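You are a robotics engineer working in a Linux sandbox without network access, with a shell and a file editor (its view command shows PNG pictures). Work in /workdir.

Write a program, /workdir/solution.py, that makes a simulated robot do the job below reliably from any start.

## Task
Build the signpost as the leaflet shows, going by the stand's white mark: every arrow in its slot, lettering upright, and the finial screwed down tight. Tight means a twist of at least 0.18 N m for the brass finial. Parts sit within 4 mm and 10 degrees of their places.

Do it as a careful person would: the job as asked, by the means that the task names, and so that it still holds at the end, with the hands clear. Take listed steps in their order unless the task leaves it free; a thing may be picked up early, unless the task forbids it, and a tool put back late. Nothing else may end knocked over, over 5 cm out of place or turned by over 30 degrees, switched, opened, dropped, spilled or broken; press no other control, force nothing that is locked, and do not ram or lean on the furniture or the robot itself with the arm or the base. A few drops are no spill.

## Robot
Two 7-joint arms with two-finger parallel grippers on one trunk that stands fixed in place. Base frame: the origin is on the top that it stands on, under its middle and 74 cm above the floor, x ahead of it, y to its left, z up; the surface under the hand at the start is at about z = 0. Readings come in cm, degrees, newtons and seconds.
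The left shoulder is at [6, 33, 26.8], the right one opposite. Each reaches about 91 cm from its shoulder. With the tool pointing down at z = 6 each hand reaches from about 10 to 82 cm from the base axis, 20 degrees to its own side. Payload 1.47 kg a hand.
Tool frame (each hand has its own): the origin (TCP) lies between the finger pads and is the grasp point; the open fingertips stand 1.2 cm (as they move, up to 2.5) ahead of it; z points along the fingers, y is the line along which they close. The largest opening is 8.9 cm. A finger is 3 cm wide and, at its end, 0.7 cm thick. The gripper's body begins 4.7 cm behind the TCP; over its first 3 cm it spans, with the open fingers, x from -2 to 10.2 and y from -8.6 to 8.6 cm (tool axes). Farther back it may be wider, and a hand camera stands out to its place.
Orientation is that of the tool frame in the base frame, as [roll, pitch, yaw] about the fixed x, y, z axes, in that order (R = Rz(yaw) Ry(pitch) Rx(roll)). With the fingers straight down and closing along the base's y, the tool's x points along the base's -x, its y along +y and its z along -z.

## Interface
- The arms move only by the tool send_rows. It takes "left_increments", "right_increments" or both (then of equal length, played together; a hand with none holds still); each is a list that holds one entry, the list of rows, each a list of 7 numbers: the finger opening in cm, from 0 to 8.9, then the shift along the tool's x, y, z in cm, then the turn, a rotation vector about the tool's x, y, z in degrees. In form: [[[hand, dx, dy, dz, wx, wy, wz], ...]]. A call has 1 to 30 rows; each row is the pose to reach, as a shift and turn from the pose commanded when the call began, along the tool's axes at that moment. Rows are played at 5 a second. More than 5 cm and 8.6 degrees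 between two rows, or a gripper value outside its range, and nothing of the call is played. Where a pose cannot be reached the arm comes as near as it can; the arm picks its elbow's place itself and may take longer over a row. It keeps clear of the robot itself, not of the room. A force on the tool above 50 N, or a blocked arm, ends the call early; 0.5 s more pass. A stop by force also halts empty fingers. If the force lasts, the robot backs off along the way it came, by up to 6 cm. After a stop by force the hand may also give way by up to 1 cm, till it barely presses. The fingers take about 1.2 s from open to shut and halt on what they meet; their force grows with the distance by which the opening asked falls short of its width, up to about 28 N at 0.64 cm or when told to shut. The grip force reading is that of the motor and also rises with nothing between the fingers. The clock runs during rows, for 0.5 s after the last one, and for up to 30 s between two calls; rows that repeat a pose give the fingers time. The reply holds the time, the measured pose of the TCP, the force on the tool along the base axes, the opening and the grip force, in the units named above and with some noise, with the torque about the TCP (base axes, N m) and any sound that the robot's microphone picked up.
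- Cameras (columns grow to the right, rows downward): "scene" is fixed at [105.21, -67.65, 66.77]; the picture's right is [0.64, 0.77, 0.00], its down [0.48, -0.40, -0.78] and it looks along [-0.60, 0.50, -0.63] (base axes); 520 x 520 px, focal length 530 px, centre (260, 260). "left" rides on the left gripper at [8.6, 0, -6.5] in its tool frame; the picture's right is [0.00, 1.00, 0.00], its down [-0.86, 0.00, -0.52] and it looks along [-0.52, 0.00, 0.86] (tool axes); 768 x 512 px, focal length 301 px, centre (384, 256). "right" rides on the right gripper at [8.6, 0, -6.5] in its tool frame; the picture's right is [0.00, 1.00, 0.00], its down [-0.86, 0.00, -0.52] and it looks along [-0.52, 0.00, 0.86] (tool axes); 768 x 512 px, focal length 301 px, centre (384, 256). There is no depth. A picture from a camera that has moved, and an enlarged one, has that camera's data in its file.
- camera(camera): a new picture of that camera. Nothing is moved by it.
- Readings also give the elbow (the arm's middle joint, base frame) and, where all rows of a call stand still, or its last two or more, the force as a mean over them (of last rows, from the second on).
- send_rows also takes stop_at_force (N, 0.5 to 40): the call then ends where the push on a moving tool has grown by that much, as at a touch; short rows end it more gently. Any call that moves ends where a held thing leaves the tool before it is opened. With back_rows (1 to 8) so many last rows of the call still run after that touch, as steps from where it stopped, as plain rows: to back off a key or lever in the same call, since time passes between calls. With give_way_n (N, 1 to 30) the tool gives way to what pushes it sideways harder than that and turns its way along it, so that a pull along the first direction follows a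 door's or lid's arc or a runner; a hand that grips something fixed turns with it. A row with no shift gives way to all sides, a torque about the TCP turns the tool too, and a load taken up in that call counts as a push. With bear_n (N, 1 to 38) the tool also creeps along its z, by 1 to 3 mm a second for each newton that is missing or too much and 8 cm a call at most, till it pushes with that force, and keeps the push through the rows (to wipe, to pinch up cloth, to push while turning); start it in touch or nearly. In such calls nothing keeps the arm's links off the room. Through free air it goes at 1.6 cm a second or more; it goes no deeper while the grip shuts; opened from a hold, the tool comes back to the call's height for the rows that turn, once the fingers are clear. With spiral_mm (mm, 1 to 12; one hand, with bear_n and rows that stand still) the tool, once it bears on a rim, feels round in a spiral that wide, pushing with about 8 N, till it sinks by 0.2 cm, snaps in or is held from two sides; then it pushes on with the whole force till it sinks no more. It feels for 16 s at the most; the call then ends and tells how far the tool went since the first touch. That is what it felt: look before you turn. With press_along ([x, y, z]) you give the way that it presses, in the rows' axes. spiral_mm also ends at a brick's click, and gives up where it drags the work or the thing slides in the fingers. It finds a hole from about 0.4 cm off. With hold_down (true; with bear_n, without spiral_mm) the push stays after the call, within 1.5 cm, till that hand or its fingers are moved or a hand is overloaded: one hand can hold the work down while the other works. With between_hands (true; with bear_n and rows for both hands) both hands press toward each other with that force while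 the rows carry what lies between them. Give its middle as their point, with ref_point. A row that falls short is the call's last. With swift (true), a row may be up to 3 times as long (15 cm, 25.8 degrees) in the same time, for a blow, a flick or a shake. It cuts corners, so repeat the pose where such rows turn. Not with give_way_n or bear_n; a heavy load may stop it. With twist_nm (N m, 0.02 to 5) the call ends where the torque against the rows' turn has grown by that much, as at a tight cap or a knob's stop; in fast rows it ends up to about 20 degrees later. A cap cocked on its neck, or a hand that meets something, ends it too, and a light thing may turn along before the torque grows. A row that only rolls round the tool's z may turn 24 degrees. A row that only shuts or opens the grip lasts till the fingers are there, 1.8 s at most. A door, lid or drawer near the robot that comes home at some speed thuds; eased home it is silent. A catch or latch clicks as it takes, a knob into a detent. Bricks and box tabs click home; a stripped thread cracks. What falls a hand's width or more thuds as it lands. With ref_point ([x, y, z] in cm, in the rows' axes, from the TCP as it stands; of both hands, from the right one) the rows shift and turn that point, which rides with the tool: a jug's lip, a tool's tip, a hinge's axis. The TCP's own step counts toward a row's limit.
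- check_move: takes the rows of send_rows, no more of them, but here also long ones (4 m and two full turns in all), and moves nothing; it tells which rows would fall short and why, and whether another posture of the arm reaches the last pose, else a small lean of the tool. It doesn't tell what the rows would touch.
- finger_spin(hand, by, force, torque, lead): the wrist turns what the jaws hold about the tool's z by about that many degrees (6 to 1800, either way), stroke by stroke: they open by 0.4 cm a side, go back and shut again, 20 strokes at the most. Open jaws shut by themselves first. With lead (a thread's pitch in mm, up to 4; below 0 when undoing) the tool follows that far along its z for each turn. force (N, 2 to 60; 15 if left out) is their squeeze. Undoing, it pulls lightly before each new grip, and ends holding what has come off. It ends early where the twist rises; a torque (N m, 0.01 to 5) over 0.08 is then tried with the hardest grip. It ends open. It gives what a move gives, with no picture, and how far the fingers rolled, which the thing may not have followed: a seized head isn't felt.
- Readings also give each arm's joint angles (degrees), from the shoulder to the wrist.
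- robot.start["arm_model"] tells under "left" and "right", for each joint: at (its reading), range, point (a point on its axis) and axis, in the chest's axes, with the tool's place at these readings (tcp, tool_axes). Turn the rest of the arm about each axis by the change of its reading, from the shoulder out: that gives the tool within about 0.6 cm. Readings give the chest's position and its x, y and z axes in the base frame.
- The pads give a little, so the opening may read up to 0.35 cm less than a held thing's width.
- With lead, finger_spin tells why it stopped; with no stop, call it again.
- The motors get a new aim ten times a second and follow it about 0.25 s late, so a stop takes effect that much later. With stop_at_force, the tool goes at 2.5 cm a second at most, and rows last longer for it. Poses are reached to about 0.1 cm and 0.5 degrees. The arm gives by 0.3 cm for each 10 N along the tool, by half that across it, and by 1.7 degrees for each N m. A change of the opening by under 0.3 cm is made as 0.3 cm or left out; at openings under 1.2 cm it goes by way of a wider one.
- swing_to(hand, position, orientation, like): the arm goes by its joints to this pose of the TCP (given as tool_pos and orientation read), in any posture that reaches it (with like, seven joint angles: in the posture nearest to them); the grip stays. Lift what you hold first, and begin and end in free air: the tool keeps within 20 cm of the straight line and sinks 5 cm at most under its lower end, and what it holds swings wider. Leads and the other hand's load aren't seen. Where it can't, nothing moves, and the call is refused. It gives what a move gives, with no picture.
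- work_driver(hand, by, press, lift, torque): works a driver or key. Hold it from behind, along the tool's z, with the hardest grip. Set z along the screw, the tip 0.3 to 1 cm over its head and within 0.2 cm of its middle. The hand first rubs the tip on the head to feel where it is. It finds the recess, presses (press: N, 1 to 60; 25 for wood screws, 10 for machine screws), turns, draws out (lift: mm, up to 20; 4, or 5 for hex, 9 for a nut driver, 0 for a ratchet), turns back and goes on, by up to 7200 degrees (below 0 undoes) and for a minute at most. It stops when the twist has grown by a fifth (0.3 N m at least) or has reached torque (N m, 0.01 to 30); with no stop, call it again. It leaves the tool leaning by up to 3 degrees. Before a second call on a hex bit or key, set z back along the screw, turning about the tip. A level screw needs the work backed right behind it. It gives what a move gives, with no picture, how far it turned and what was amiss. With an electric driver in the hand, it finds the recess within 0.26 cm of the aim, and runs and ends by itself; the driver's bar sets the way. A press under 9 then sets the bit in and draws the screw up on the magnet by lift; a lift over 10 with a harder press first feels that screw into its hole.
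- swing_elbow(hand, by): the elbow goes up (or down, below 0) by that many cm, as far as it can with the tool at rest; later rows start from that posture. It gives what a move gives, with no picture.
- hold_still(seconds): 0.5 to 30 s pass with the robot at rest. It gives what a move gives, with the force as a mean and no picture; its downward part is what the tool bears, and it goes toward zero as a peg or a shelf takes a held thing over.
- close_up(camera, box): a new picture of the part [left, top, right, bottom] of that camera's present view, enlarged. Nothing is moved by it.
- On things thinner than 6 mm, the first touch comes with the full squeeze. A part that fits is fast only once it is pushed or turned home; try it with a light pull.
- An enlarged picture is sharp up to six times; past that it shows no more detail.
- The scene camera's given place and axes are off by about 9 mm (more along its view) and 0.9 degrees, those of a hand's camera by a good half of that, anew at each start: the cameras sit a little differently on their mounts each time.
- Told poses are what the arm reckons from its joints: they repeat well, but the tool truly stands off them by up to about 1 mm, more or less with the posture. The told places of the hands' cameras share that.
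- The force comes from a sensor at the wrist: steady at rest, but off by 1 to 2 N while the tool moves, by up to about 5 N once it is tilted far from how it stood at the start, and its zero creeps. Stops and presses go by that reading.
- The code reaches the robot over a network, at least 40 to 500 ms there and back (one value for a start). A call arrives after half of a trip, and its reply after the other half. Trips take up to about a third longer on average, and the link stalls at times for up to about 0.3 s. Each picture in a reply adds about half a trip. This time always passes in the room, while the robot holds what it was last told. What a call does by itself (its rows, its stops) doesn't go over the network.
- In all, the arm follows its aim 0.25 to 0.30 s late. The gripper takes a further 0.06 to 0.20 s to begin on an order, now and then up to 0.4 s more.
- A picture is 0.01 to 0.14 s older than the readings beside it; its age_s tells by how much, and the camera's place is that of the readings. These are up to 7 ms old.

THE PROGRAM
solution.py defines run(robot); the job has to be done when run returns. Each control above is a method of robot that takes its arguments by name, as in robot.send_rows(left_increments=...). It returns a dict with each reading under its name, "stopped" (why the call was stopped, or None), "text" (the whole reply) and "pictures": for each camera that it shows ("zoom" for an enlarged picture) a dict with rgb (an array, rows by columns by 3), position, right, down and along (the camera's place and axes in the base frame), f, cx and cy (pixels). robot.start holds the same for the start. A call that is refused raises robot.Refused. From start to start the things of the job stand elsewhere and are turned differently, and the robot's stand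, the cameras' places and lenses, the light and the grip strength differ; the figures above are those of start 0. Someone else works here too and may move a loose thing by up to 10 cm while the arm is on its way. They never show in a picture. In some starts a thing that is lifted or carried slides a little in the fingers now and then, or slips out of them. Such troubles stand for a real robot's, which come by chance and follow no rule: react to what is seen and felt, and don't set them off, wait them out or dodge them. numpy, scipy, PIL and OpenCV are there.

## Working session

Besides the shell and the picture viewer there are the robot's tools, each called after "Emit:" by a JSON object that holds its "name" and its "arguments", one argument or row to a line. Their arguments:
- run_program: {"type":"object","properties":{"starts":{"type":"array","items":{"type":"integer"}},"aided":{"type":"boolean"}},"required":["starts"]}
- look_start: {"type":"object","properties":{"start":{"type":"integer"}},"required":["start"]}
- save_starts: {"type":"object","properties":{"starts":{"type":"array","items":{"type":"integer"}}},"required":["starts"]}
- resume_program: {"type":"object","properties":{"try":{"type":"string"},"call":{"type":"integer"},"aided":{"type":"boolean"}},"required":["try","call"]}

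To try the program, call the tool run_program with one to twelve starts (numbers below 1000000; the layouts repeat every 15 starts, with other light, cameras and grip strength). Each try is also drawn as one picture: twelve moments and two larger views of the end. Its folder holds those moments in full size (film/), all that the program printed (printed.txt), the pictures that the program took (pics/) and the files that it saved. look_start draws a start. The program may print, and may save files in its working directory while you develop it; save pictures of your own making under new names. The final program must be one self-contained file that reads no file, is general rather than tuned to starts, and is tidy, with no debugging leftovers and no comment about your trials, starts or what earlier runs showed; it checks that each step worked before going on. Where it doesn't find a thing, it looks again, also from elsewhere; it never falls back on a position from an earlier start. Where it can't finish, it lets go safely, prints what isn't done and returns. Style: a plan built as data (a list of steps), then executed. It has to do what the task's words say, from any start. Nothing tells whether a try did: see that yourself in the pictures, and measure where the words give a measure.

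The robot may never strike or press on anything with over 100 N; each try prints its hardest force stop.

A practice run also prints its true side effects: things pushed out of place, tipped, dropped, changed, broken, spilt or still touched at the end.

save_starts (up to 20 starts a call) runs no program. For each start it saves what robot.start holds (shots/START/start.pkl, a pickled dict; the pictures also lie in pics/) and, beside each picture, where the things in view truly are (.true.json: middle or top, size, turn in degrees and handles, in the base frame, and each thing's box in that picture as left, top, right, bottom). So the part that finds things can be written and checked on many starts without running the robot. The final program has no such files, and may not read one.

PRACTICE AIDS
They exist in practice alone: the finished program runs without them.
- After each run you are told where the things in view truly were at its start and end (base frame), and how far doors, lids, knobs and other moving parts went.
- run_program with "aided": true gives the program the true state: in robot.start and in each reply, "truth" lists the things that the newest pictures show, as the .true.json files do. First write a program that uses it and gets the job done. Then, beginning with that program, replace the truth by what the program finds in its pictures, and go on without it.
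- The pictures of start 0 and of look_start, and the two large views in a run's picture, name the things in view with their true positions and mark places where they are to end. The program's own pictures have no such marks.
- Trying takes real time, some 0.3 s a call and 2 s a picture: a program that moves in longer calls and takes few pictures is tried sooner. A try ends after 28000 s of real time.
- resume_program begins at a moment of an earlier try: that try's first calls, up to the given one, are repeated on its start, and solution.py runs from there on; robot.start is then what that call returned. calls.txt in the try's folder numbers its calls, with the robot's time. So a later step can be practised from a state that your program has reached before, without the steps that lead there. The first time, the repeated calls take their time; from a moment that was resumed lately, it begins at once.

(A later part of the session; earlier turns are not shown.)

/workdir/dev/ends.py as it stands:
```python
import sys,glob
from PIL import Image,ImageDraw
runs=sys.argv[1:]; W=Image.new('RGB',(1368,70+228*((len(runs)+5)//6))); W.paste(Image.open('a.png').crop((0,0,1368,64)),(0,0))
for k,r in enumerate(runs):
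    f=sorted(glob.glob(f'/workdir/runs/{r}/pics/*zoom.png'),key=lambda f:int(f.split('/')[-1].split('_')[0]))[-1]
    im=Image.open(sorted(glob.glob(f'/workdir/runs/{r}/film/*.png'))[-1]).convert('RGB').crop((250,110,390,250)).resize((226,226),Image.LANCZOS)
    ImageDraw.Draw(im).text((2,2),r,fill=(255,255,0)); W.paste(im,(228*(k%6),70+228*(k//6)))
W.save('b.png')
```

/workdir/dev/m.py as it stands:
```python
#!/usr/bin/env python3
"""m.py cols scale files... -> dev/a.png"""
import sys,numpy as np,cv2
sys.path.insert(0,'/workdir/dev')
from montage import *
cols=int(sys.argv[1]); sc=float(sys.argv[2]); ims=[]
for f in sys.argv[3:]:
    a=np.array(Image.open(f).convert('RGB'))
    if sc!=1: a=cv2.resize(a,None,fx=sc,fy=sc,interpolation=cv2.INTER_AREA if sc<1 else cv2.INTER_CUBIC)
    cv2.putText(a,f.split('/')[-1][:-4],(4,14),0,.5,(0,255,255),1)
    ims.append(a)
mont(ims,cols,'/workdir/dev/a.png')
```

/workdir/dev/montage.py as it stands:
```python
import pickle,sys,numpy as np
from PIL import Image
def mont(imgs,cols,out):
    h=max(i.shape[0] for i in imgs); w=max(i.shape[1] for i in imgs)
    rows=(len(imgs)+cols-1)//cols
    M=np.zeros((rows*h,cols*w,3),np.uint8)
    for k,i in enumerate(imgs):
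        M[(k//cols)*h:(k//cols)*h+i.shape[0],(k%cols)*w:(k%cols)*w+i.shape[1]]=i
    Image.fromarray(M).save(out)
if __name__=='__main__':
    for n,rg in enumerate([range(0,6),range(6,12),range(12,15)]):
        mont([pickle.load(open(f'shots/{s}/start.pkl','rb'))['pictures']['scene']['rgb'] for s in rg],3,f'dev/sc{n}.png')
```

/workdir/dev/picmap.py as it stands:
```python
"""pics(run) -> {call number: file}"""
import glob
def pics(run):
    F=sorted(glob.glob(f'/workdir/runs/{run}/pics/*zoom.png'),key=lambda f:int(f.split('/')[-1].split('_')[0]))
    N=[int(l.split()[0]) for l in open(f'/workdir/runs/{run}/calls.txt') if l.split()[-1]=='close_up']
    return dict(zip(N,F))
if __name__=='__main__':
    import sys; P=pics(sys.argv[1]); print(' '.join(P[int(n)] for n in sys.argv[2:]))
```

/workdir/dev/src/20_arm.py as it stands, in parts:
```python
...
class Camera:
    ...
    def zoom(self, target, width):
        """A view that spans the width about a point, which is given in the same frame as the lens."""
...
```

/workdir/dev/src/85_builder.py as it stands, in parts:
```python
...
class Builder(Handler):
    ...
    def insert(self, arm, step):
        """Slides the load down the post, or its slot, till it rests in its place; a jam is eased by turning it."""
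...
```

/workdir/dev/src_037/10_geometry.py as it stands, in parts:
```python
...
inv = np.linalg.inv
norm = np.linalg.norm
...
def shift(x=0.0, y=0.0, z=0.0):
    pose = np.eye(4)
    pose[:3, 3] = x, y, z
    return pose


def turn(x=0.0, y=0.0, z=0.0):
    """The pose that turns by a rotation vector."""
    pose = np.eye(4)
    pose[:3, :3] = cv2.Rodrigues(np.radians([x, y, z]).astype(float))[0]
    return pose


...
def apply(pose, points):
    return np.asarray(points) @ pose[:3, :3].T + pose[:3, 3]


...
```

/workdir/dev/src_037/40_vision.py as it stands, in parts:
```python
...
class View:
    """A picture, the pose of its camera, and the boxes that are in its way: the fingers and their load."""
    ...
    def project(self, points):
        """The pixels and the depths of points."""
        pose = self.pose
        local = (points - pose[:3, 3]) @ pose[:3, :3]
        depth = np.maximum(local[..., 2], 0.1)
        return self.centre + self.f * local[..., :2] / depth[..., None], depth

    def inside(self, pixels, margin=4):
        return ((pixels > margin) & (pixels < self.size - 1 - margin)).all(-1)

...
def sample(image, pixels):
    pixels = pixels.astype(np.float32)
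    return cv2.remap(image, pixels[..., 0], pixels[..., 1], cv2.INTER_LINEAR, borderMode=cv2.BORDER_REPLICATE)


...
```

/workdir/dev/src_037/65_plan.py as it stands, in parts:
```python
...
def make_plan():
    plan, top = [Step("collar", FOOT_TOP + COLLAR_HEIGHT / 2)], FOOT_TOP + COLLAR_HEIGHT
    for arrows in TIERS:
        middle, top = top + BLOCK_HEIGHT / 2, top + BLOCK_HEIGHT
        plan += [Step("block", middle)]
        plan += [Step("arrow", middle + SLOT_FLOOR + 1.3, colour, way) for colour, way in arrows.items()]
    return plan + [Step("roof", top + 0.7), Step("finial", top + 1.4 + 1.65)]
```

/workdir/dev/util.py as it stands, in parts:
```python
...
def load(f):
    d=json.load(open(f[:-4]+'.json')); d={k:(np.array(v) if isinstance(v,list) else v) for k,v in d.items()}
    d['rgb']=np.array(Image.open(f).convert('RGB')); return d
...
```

View /workdir/dev/a.png

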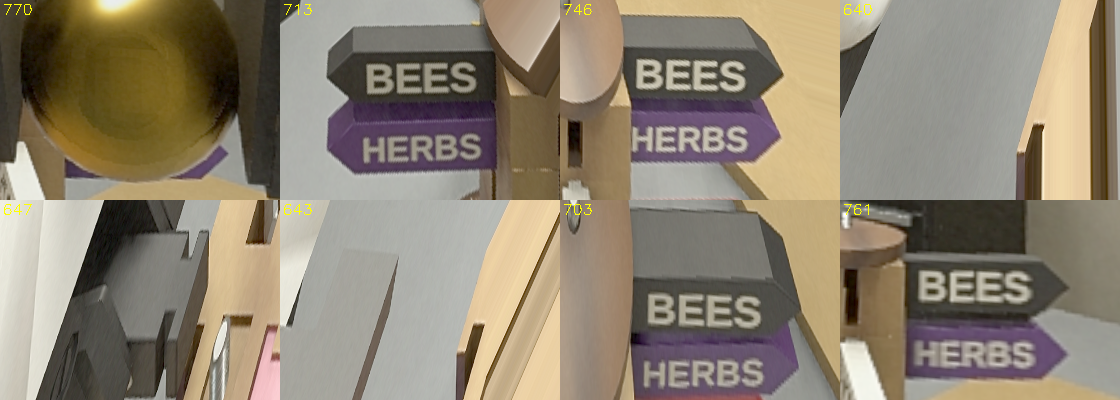

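Emit:
{"name": "run_program", "arguments": {
  "starts": [221,223,226,228]
}}

```text
start 221: the program ran to its end; ended at 1776 s after 722 calls; force stops 0; side effects: none; picture: runs/040_start221/film.png
truly, at the start (base frame, cm): signpost stand middle [44.6, -11.0, 11.6], turned 130.0 degrees; post collar middle [67.1, -26.7, 3.7], turned 56.0 degrees; slotted block middle [55.1, -27.3, 3.4], turned 139.0 degrees; slotted block middle [34.6, 6.4, 3.4], turned 130.0 degrees; slotted block middle [48.7, -33.7, 3.4], turned 132.0 degrees; slotted block middle [28.3, 0.0, 3.4], turned 141.0 degrees; arrow sign middle [24.8, 6.1, 3.0], turned -149.0 degrees; arrow sign middle [67.2, -32.1, 3.0], turned 135.0 degrees; arrow sign middle [16.4, 4.6, 3.0], turned 135.0 degrees; arrow sign middle [59.9, -39.4, 3.0], turned 135.0 degrees; arrow sign middle [24.8, 20.3, 3.0], turned 130.0 degrees; arrow sign middle [78.9, -30.3, 0.6], turned -90.0 degrees; arrow sign middle [55.0, -41.4, 3.0], turned 134.0 degrees; arrow sign middle [63.6, -35.8, 3.0], turned 135.0 degrees; post roof middle [21.9, -6.4, 2.4], turned 135.0 degrees; brass finial middle [9.5, 5.6, 3.0], turned 49.0 degrees
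truly, at the end (base frame, cm): signpost stand middle [44.6, -11.0, 11.6], turned 130.0 degrees; post collar middle [44.6, -11.0, 5.4], turned -140.0 degrees; slotted block middle [44.6, -11.0, 9.1], turned 40.0 degrees; slotted block middle [44.6, -11.0, 15.9], turned 130.0 degrees; slotted block middle [44.6, -10.9, 19.3], turned 40.0 degrees; slotted block middle [44.6, -11.0, 12.5], turned -51.0 degrees; arrow sign middle [40.5, -6.1, 9.2], turned 130.0 degrees; arrow sign middle [48.7, -15.8, 9.2], turned -50.0 degrees; arrow sign middle [49.5, -6.9, 9.2], turned 40.0 degrees; arrow sign middle [39.7, -15.0, 12.6], turned -141.0 degrees; arrow sign middle [48.6, -15.9, 12.6], turned -51.0 degrees; arrow sign middle [40.6, -6.1, 16.0], turned 130.0 degrees; arrow sign middle [49.5, -6.9, 16.0], turned 40.0 degrees; arrow sign middle [48.6, -15.8, 19.4], turned -50.0 degrees; arrow sign middle [40.5, -6.1, 19.4], turned 130.0 degrees; post roof middle [44.6, -10.9, 21.7], turned -65.0 degrees
red arrow at 9.3 cm: the finial is not where it was
the finial bears a twist of 0.27 N m

start 223: the program ran to its end; ended at 1579 s after 694 calls; force stops 0; side effects: none; picture: runs/040_start223/film.png
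truly, at the start (base frame, cm): signpost stand middle [46.6, -12.6, 11.6], turned -54.0 degrees; post collar middle [62.2, -21.2, 3.7], turned 135.0 degrees; slotted block middle [59.1, -27.6, 3.4], turned -83.0 degrees; slotted block middle [37.0, 7.6, 3.4], turned 100.0 degrees; slotted block middle [49.5, -33.9, 3.4], turned 132.0 degrees; slotted block middle [29.7, -1.5, 3.4], turned -95.0 degrees; arrow sign middle [23.8, 12.0, 3.0], turned 135.0 degrees; arrow sign middle [68.1, -32.3, 3.0], turned 135.0 degrees; arrow sign middle [10.5, 6.9, 3.0], turned -145.0 degrees; arrow sign middle [60.7, -39.6, 3.0], turned 135.0 degrees; arrow sign middle [25.1, 18.3, 3.0], turned 150.0 degrees; arrow sign middle [76.8, -33.8, 2.6], turned 97.0 degrees; arrow sign middle [59.0, -47.2, 3.0], turned 103.0 degrees; arrow sign middle [20.1, 8.3, 3.0], turned 135.0 degrees; arrow sign middle [64.4, -35.9, 3.0], turned 135.0 degrees; post roof middle [21.9, -6.4, 2.4], turned 135.0 degrees
truly, at the end (base frame, cm): signpost stand middle [46.6, -12.7, 11.6], turned -54.0 degrees; post collar middle [46.6, -12.7, 5.4], turned 36.0 degrees; slotted block middle [46.6, -12.6, 9.1], turned -54.0 degrees; slotted block middle [46.6, -12.6, 19.3], turned -144.0 degrees; slotted block middle [46.7, -12.7, 15.9], turned -53.0 degrees; slotted block middle [46.7, -12.7, 12.5], turned -54.0 degrees; arrow sign middle [50.4, -17.8, 9.2], turned -54.0 degrees; arrow sign middle [42.9, -7.5, 9.2], turned 126.0 degrees; arrow sign middle [41.5, -16.4, 9.2], turned -144.0 degrees; arrow sign middle [51.8, -8.9, 12.6], turned 36.0 degrees; arrow sign middle [42.9, -7.6, 12.6], turned 126.0 degrees; arrow sign middle [50.4, -17.7, 16.0], turned -53.0 degrees; arrow sign middle [41.6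, -16.4, 16.0], turned -143.0 degrees; arrow sign middle [42.9, -7.5, 19.4], turned 126.0 degrees; arrow sign middle [50.4, -17.8, 19.4], turned -54.0 degrees; post roof middle [46.7, -12.7, 21.7], turned 111.0 degrees
the finial bears a twist of 0.28 N m

start 226: the program ran to its end; ended at 1457 s after 629 calls; force stops 0; side effects: none; picture: runs/040_start226/film.png
truly, at the start (base frame, cm): signpost stand middle [46.3, -11.4, 11.6], turned 16.0 degrees; post collar middle [62.2, -21.2, 3.7], turned 135.0 degrees; slotted block middle [55.9, -27.6, 3.4], turned 139.0 degrees; slotted block middle [38.3, 7.9, 3.4], turned -118.0 degrees; slotted block middle [49.5, -33.9, 3.4], turned 132.0 degrees; slotted block middle [29.7, -2.7, 3.4], turned -103.0 degrees; arrow sign middle [68.1, -32.3, 3.0], turned 135.0 degrees; arrow sign middle [18.4, 3.5, 3.0], turned 126.0 degrees; arrow sign middle [60.7, -39.6, 3.0], turned 135.0 degrees; arrow sign middle [31.2, 15.4, 3.0], turned -61.0 degrees; arrow sign middle [72.4, -27.1, 3.0], turned -114.0 degrees; arrow sign middle [55.6, -45.1, 3.0], turned 10.0 degrees; arrow sign middle [66.4, -36.4, 3.0], turned -44.0 degrees; post roof middle [19.4, -9.8, 2.4], turned -64.0 degrees; brass finial middle [12.7, 0.7, 3.4], turned 135.0 degrees; leaflet middle [37.5, -53.7, 13.3], turned 127.0 degrees
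truly, at the end (base frame, cm): signpost stand middle [46.3, -11.4, 11.6], turned 16.0 degrees; post collar middle [46.3, -11.4, 5.4], turned -72.0 degrees; slotted block middle [46.4, -11.4, 9.1], turned 17.0 degrees; slotted block middle [46.4, -11.4, 15.9], turned 16.0 degrees; slotted block middle [46.4, -11.4, 19.3], turned 106.0 degrees; slotted block middle [46.4, -11.4, 12.5], turned 106.0 degrees; arrow sign middle [52.4, -9.5, 9.2], turned 17.0 degrees; arrow sign middle [40.3, -13.3, 9.2], turned -163.0 degrees; arrow sign middle [48.3, -17.4, 9.2], turned -73.0 degrees; arrow sign middle [44.6, -5.3, 12.6], turned 106.0 degrees; arrow sign middle [40.3, -13.1, 12.6], turned -164.0 degrees; arrow sign middle [52.5, -9.6, 16.0], turned 16.0 degrees; arrow sign middle [48.1, -17.5, 16.0], turned -74.0 degrees; arrow sign middle [40.3, -13.2, 19.4], turned -164.0 degrees; arrow sign middle [52.5, -9.7, 19.4], turned 16.0 degrees; post roof middle [46.4, -11.5, 21.7], turned 72.0 degrees
the finial bears a twist of 0.34 N m

start 228: the program ran to its end; ended at 2612 s after 945 calls; force stops 0; side effects: none; picture: runs/040_start228/film.png
truly, at the start (base frame, cm): signpost stand middle [44.3, -8.6, 11.6], turned 162.0 degrees; post collar middle [60.4, -22.7, 3.7], turned 100.0 degrees; slotted block middle [55.9, -27.6, 3.4], turned 139.0 degrees; slotted block middle [36.6, 7.6, 3.4], turned 68.0 degrees; slotted block middle [49.5, -33.9, 3.4], turned 132.0 degrees; arrow sign middle [25.6, 10.9, 3.0], turned 108.0 degrees; arrow sign middle [68.1, -32.3, 3.0], turned 135.0 degrees; arrow sign middle [16.5, 4.3, 3.0], turned -53.0 degrees; arrow sign middle [60.7, -39.6, 3.0], turned 135.0 degrees; arrow sign middle [23.9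, 20.4, 3.0], turned -51.0 degrees; arrow sign middle [79.4, -32.0, 0.6], turned 77.0 degrees; arrow sign middle [57.1, -43.3, 3.0], turned 135.0 degrees; arrow sign middle [20.1, 8.3, 3.0], turned 135.0 degrees; arrow sign middle [64.4, -35.9, 3.0], turned 135.0 degrees; post roof middle [17.6, -13.4, 0.7], turned 24.0 degrees; brass finial middle [15.0, -2.9, 3.0], turned 149.0 degrees
truly, at the end (base frame, cm): signpost stand middle [44.4, -9.1, 11.6], turned 159.0 degrees; post collar middle [44.4, -9.1, 5.4], turned -20.0 degrees; slotted block middle [44.4, -9.1, 12.5], turned -21.0 degrees; slotted block middle [44.4, -9.1, 9.1], turned -110.0 degrees; slotted block middle [44.4, -9.1, 19.3], turned -111.0 degrees; slotted block middle [44.4, -9.1, 15.9], turned -20.0 degrees; arrow sign middle [38.4, -6.9, 9.2], turned 160.0 degrees; arrow sign middle [50.3, -11.3, 9.2], turned -20.0 degrees; arrow sign middle [46.6, -3.1, 9.2], turned 70.0 degrees; arrow sign middle [42.1, -15.0, 12.6], turned -111.0 degrees; arrow sign middle [50.3, -11.3, 12.6], turned -21.0 degrees; arrow sign middle [38.5, -6.9, 16.0], turned 160.0 degrees; arrow sign middle [46.6, -3.1, 16.0], turned 70.0 degrees; arrow sign middle [50.3, -11.3, 19.4], turned -21.0 degrees; arrow sign middle [38.4, -6.8, 19.4], turned 159.0 degrees; post roof middle [44.4, -9.0, 21.7], turned 120.0 degrees
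block at 12.5 cm: the right arm was stopped: stopped in row 7 (right hand): the held thing left the tool; the commanded pose is now the measured one
block at 12.5 cm: the block is not in its place
purple arrow at 16.1 cm: the right arm was stopped: stopped in row 7 (right hand): the held thing left the tool; the commanded pose is now the measured one
finial at 24.0 cm: the right arm was stopped: stopped in row 6 (right hand): the held thing left the tool; the commanded pose is now the measured one
the finial bears a twist of 0.23 N m
```

```bash
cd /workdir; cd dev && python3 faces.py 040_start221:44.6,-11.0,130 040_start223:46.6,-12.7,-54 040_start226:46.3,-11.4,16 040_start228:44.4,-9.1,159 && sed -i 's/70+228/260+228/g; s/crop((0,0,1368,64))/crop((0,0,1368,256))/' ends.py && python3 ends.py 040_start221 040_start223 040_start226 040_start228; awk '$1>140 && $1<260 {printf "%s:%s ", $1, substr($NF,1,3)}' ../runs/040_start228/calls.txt
```

```text
ok
141:sen 142:clo 143:swi 144:che 145:clo 146:clo 147:sen 148:sen 149:clo 150:sen 151:clo 152:sen 153:sen 154:clo 155:sen 156:sen 157:sen 158:clo 159:sen 160:sen 161:clo 162:sen 163:sen 164:sen 165:clo 166:sen 167:clo 168:sen 169:sen 170:clo 171:sen 172:sen 173:sen 174:sen 175:sen 176:clo 177:sen 178:sen 179:swi 180:clo 181:sen 182:che 183:sen 184:clo 185:sen 186:sen 187:sen 188:sen 189:clo 190:swi 191:che 192:clo 193:clo 194:sen 195:sen 196:clo 197:clo 198:sen 199:clo 200:clo 201:sen 202:sen 203:clo 204:clo 205:sen 206:sen 207:sen 208:clo 209:clo 210:sen 211:clo 212:clo 213:sen 214:sen 215:clo 216:sen 217:sen 218:sen 219:sen 220:sen 221:clo 222:sen 223:sen 224:swi 225:clo 226:sen 227:che 228:sen 229:clo 230:sen 231:sen 232:sen 233:sen 234:clo 235:swi 236:che 237:clo 238:clo 239:sen 240:sen 241:clo 242:clo 243:sen 244:clo 245:clo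 246:sen 247:sen 248:clo 249:clo 250:sen 251:sen 252:sen 253:sen 254:sen 255:sen 256:clo 257:sen 258:sen 259:swi 
```

View /workdir/dev/b.png

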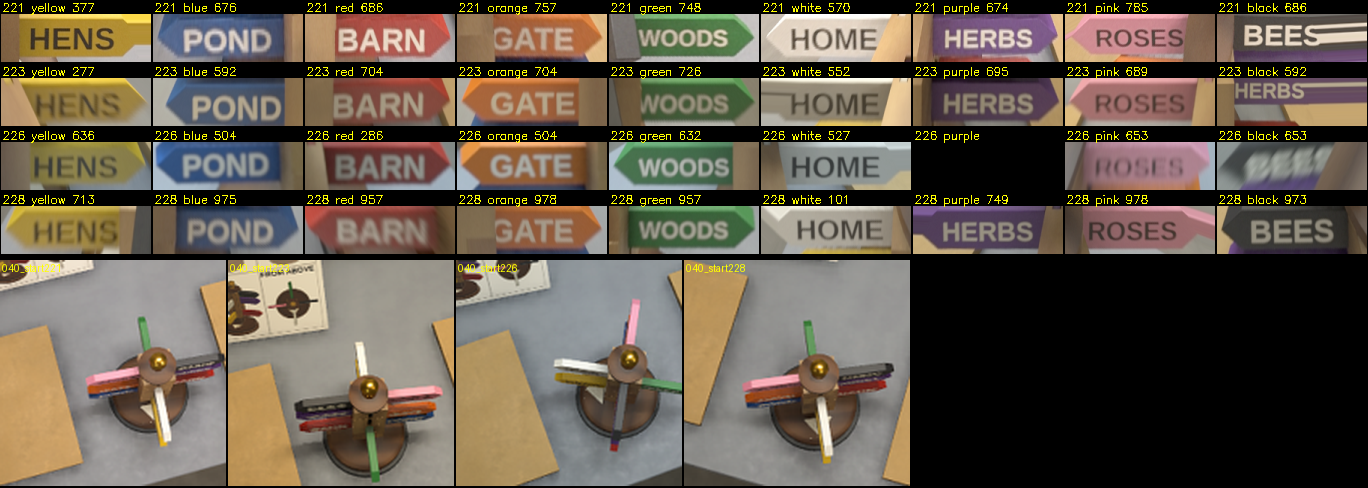

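```bash
cd /workdir/dev && cat > direct.py <<'EOF'
import sys,glob,json
import numpy as np,cv2
from PIL import Image
sys.path.insert(0,'/workdir'); import solution as S
class C: mount=None
rows=[]
for run,x,y,yaw,colour,first in (('040_start223',46.6,-12.7,-54,'black',620),('040_start226',46.3,-11.4,16,'purple',470)):
    pose=S.shift(x,y,0)@S.turn(z=yaw-90)@[s for s in S.make_plan() if s.colour==colour][0].seat; out=[]
    for f in glob.glob(f'/workdir/runs/{run}/pics/*zoom.json'):
        n=int(f.split('/')[-1].split('_')[0])
        if n<first: continue
        v=S.View(dict(json.load(open(f)),rgb=np.array(Image.open(f[:-4]+'png').convert('RGB'))),C)
        s=S.apply(S.inv(pose),v.pose[:3,3]); side=np.sign(s[1]); res=v.f*abs(s[1])/(s@s)
        al,up=np.meshgrid(-side*np.linspace(-7,7,210),np.linspace(5,-5,150)); px=v.project(S.apply(pose,np.stack([al,0*up+.6*side,up],-1)))[0]
        if v.inside(px[60:90,45:165]).mean()>.6 and res>1:
            im=np.uint8(255*(S.sample(v.rgb,px)/255.)**.6); cv2.putText(im,f'{run[-3:]} {n}',(2,14),0,.5,(255,255,0),1); out.append((abs(s[1])/S.norm(s),im))
    out=[im for _,im in sorted(out,key=lambda o:-o[0])[:12]]; out+=[np.zeros((150,210,3),np.uint8)]*(12-len(out)); rows+=[np.hstack(out[:6]),np.hstack(out[6:])]
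Image.fromarray(np.vstack(rows)).save('b.png')
EOF
python3 direct.py; awk '$1>258 && $1<400 {printf "%s:%s ", $1, substr($NF,1,3)}' ../runs/040_start228/calls.txt
```

```text
259:swi 260:clo 261:sen 262:che 263:sen 264:clo 265:sen 266:sen 267:sen 268:sen 269:sen 270:swi 271:clo 272:swi 273:clo 274:sen 275:swi 276:clo 277:swi 278:clo 279:swi 280:clo 281:swi 282:clo 283:swi 284:clo 285:swi 286:swi 287:clo 288:swi 289:swi 290:clo 291:swi 292:clo 293:swi 294:clo 295:sen 296:swi 297:clo 298:sen 299:che 300:sen 301:clo 302:sen 303:sen 304:sen 305:sen 306:clo 307:swi 308:che 309:clo 310:clo 311:sen 312:sen 313:clo 314:sen 315:clo 316:sen 317:sen 318:clo 319:sen 320:sen 321:sen 322:clo 323:sen 324:sen 325:clo 326:sen 327:sen 328:clo 329:sen 330:sen 331:sen 332:clo 333:sen 334:swi 335:clo 336:swi 337:clo 338:sen 339:swi 340:clo 341:swi 342:clo 343:swi 344:clo 345:swi 346:clo 347:swi 348:clo 349:swi 350:swi 351:clo 352:swi 353:swi 354:clo 355:swi 356:clo 357:swi 358:clo 359:swi 360:clo 361:swi 362:clo 363:swi 364:clo 365:swi 366:clo 367:swi 368:clo 369:swi 370:clo 371:swi 372:clo 373:swi 374:clo 375:swi 376:clo 377:swi 378:clo 379:swi 380:swi 381:clo 382:swi 383:clo 384:swi 385:clo 386:swi 387:clo 388:sen 389:swi 390:clo 391:sen 392:che 393:sen 394:clo 395:sen 396:sen 397:sen 398:sen 399:clo 
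```

View /workdir/dev/b.png

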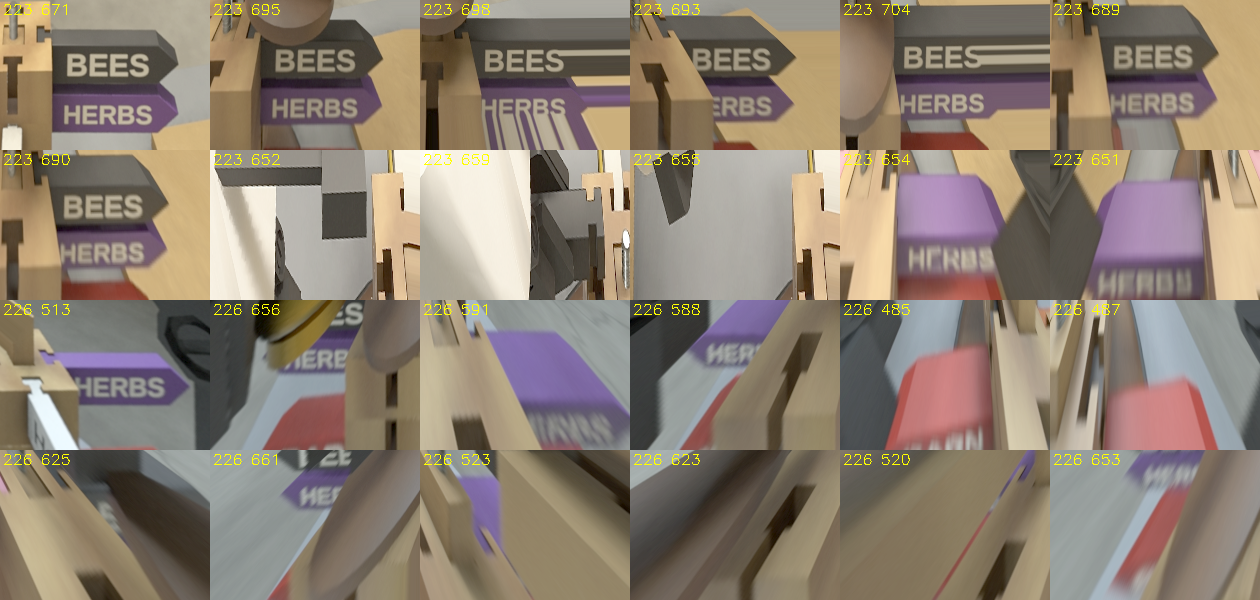

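```bash
cd /workdir/dev && python3 m.py 3 0.55 $(python3 picmap.py 040_start228 301 318 332 335 337 390) && awk '$1>399 && $1<440 {printf "%s:%s ", $1, substr($NF,1,3)}' ../runs/040_start228/calls.txt
```

```text
400:swi 401:che 402:clo 403:clo 404:sen 405:sen 406:clo 407:clo 408:sen 409:clo 410:clo 411:sen 412:sen 413:clo 414:clo 415:sen 416:sen 417:sen 418:sen 419:sen 420:sen 421:clo 422:sen 423:sen 424:swi 425:clo 426:sen 427:che 428:sen 429:clo 430:sen 431:sen 432:sen 433:sen 434:clo 435:swi 436:che 437:clo 438:clo 439:sen 
```

View /workdir/dev/a.png

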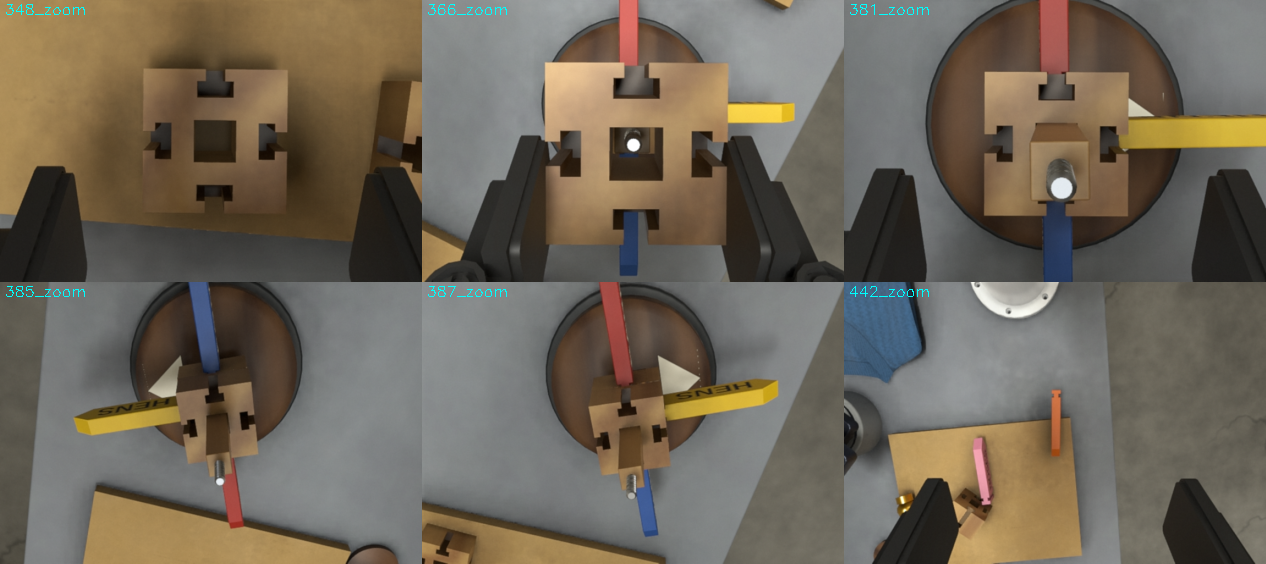

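```bash
cd /workdir && cmp solution.py runs/040_start228/solution.py && cmp solution.py runs/039_start217/solution.py && echo "solution.py is the file that ran the last ten tries"; cat runs/039*/printed.txt runs/040*/printed.txt | grep -c "held thing left"; grep -l "held thing left" runs/039*/printed.txt runs/040*/printed.txt | wc -l; grep -c "not done" runs/039*/printed.txt runs/040*/printed.txt | grep -vc ":0"
```

```text
solution.py is the file that ran the last ten tries
8
4
0
```

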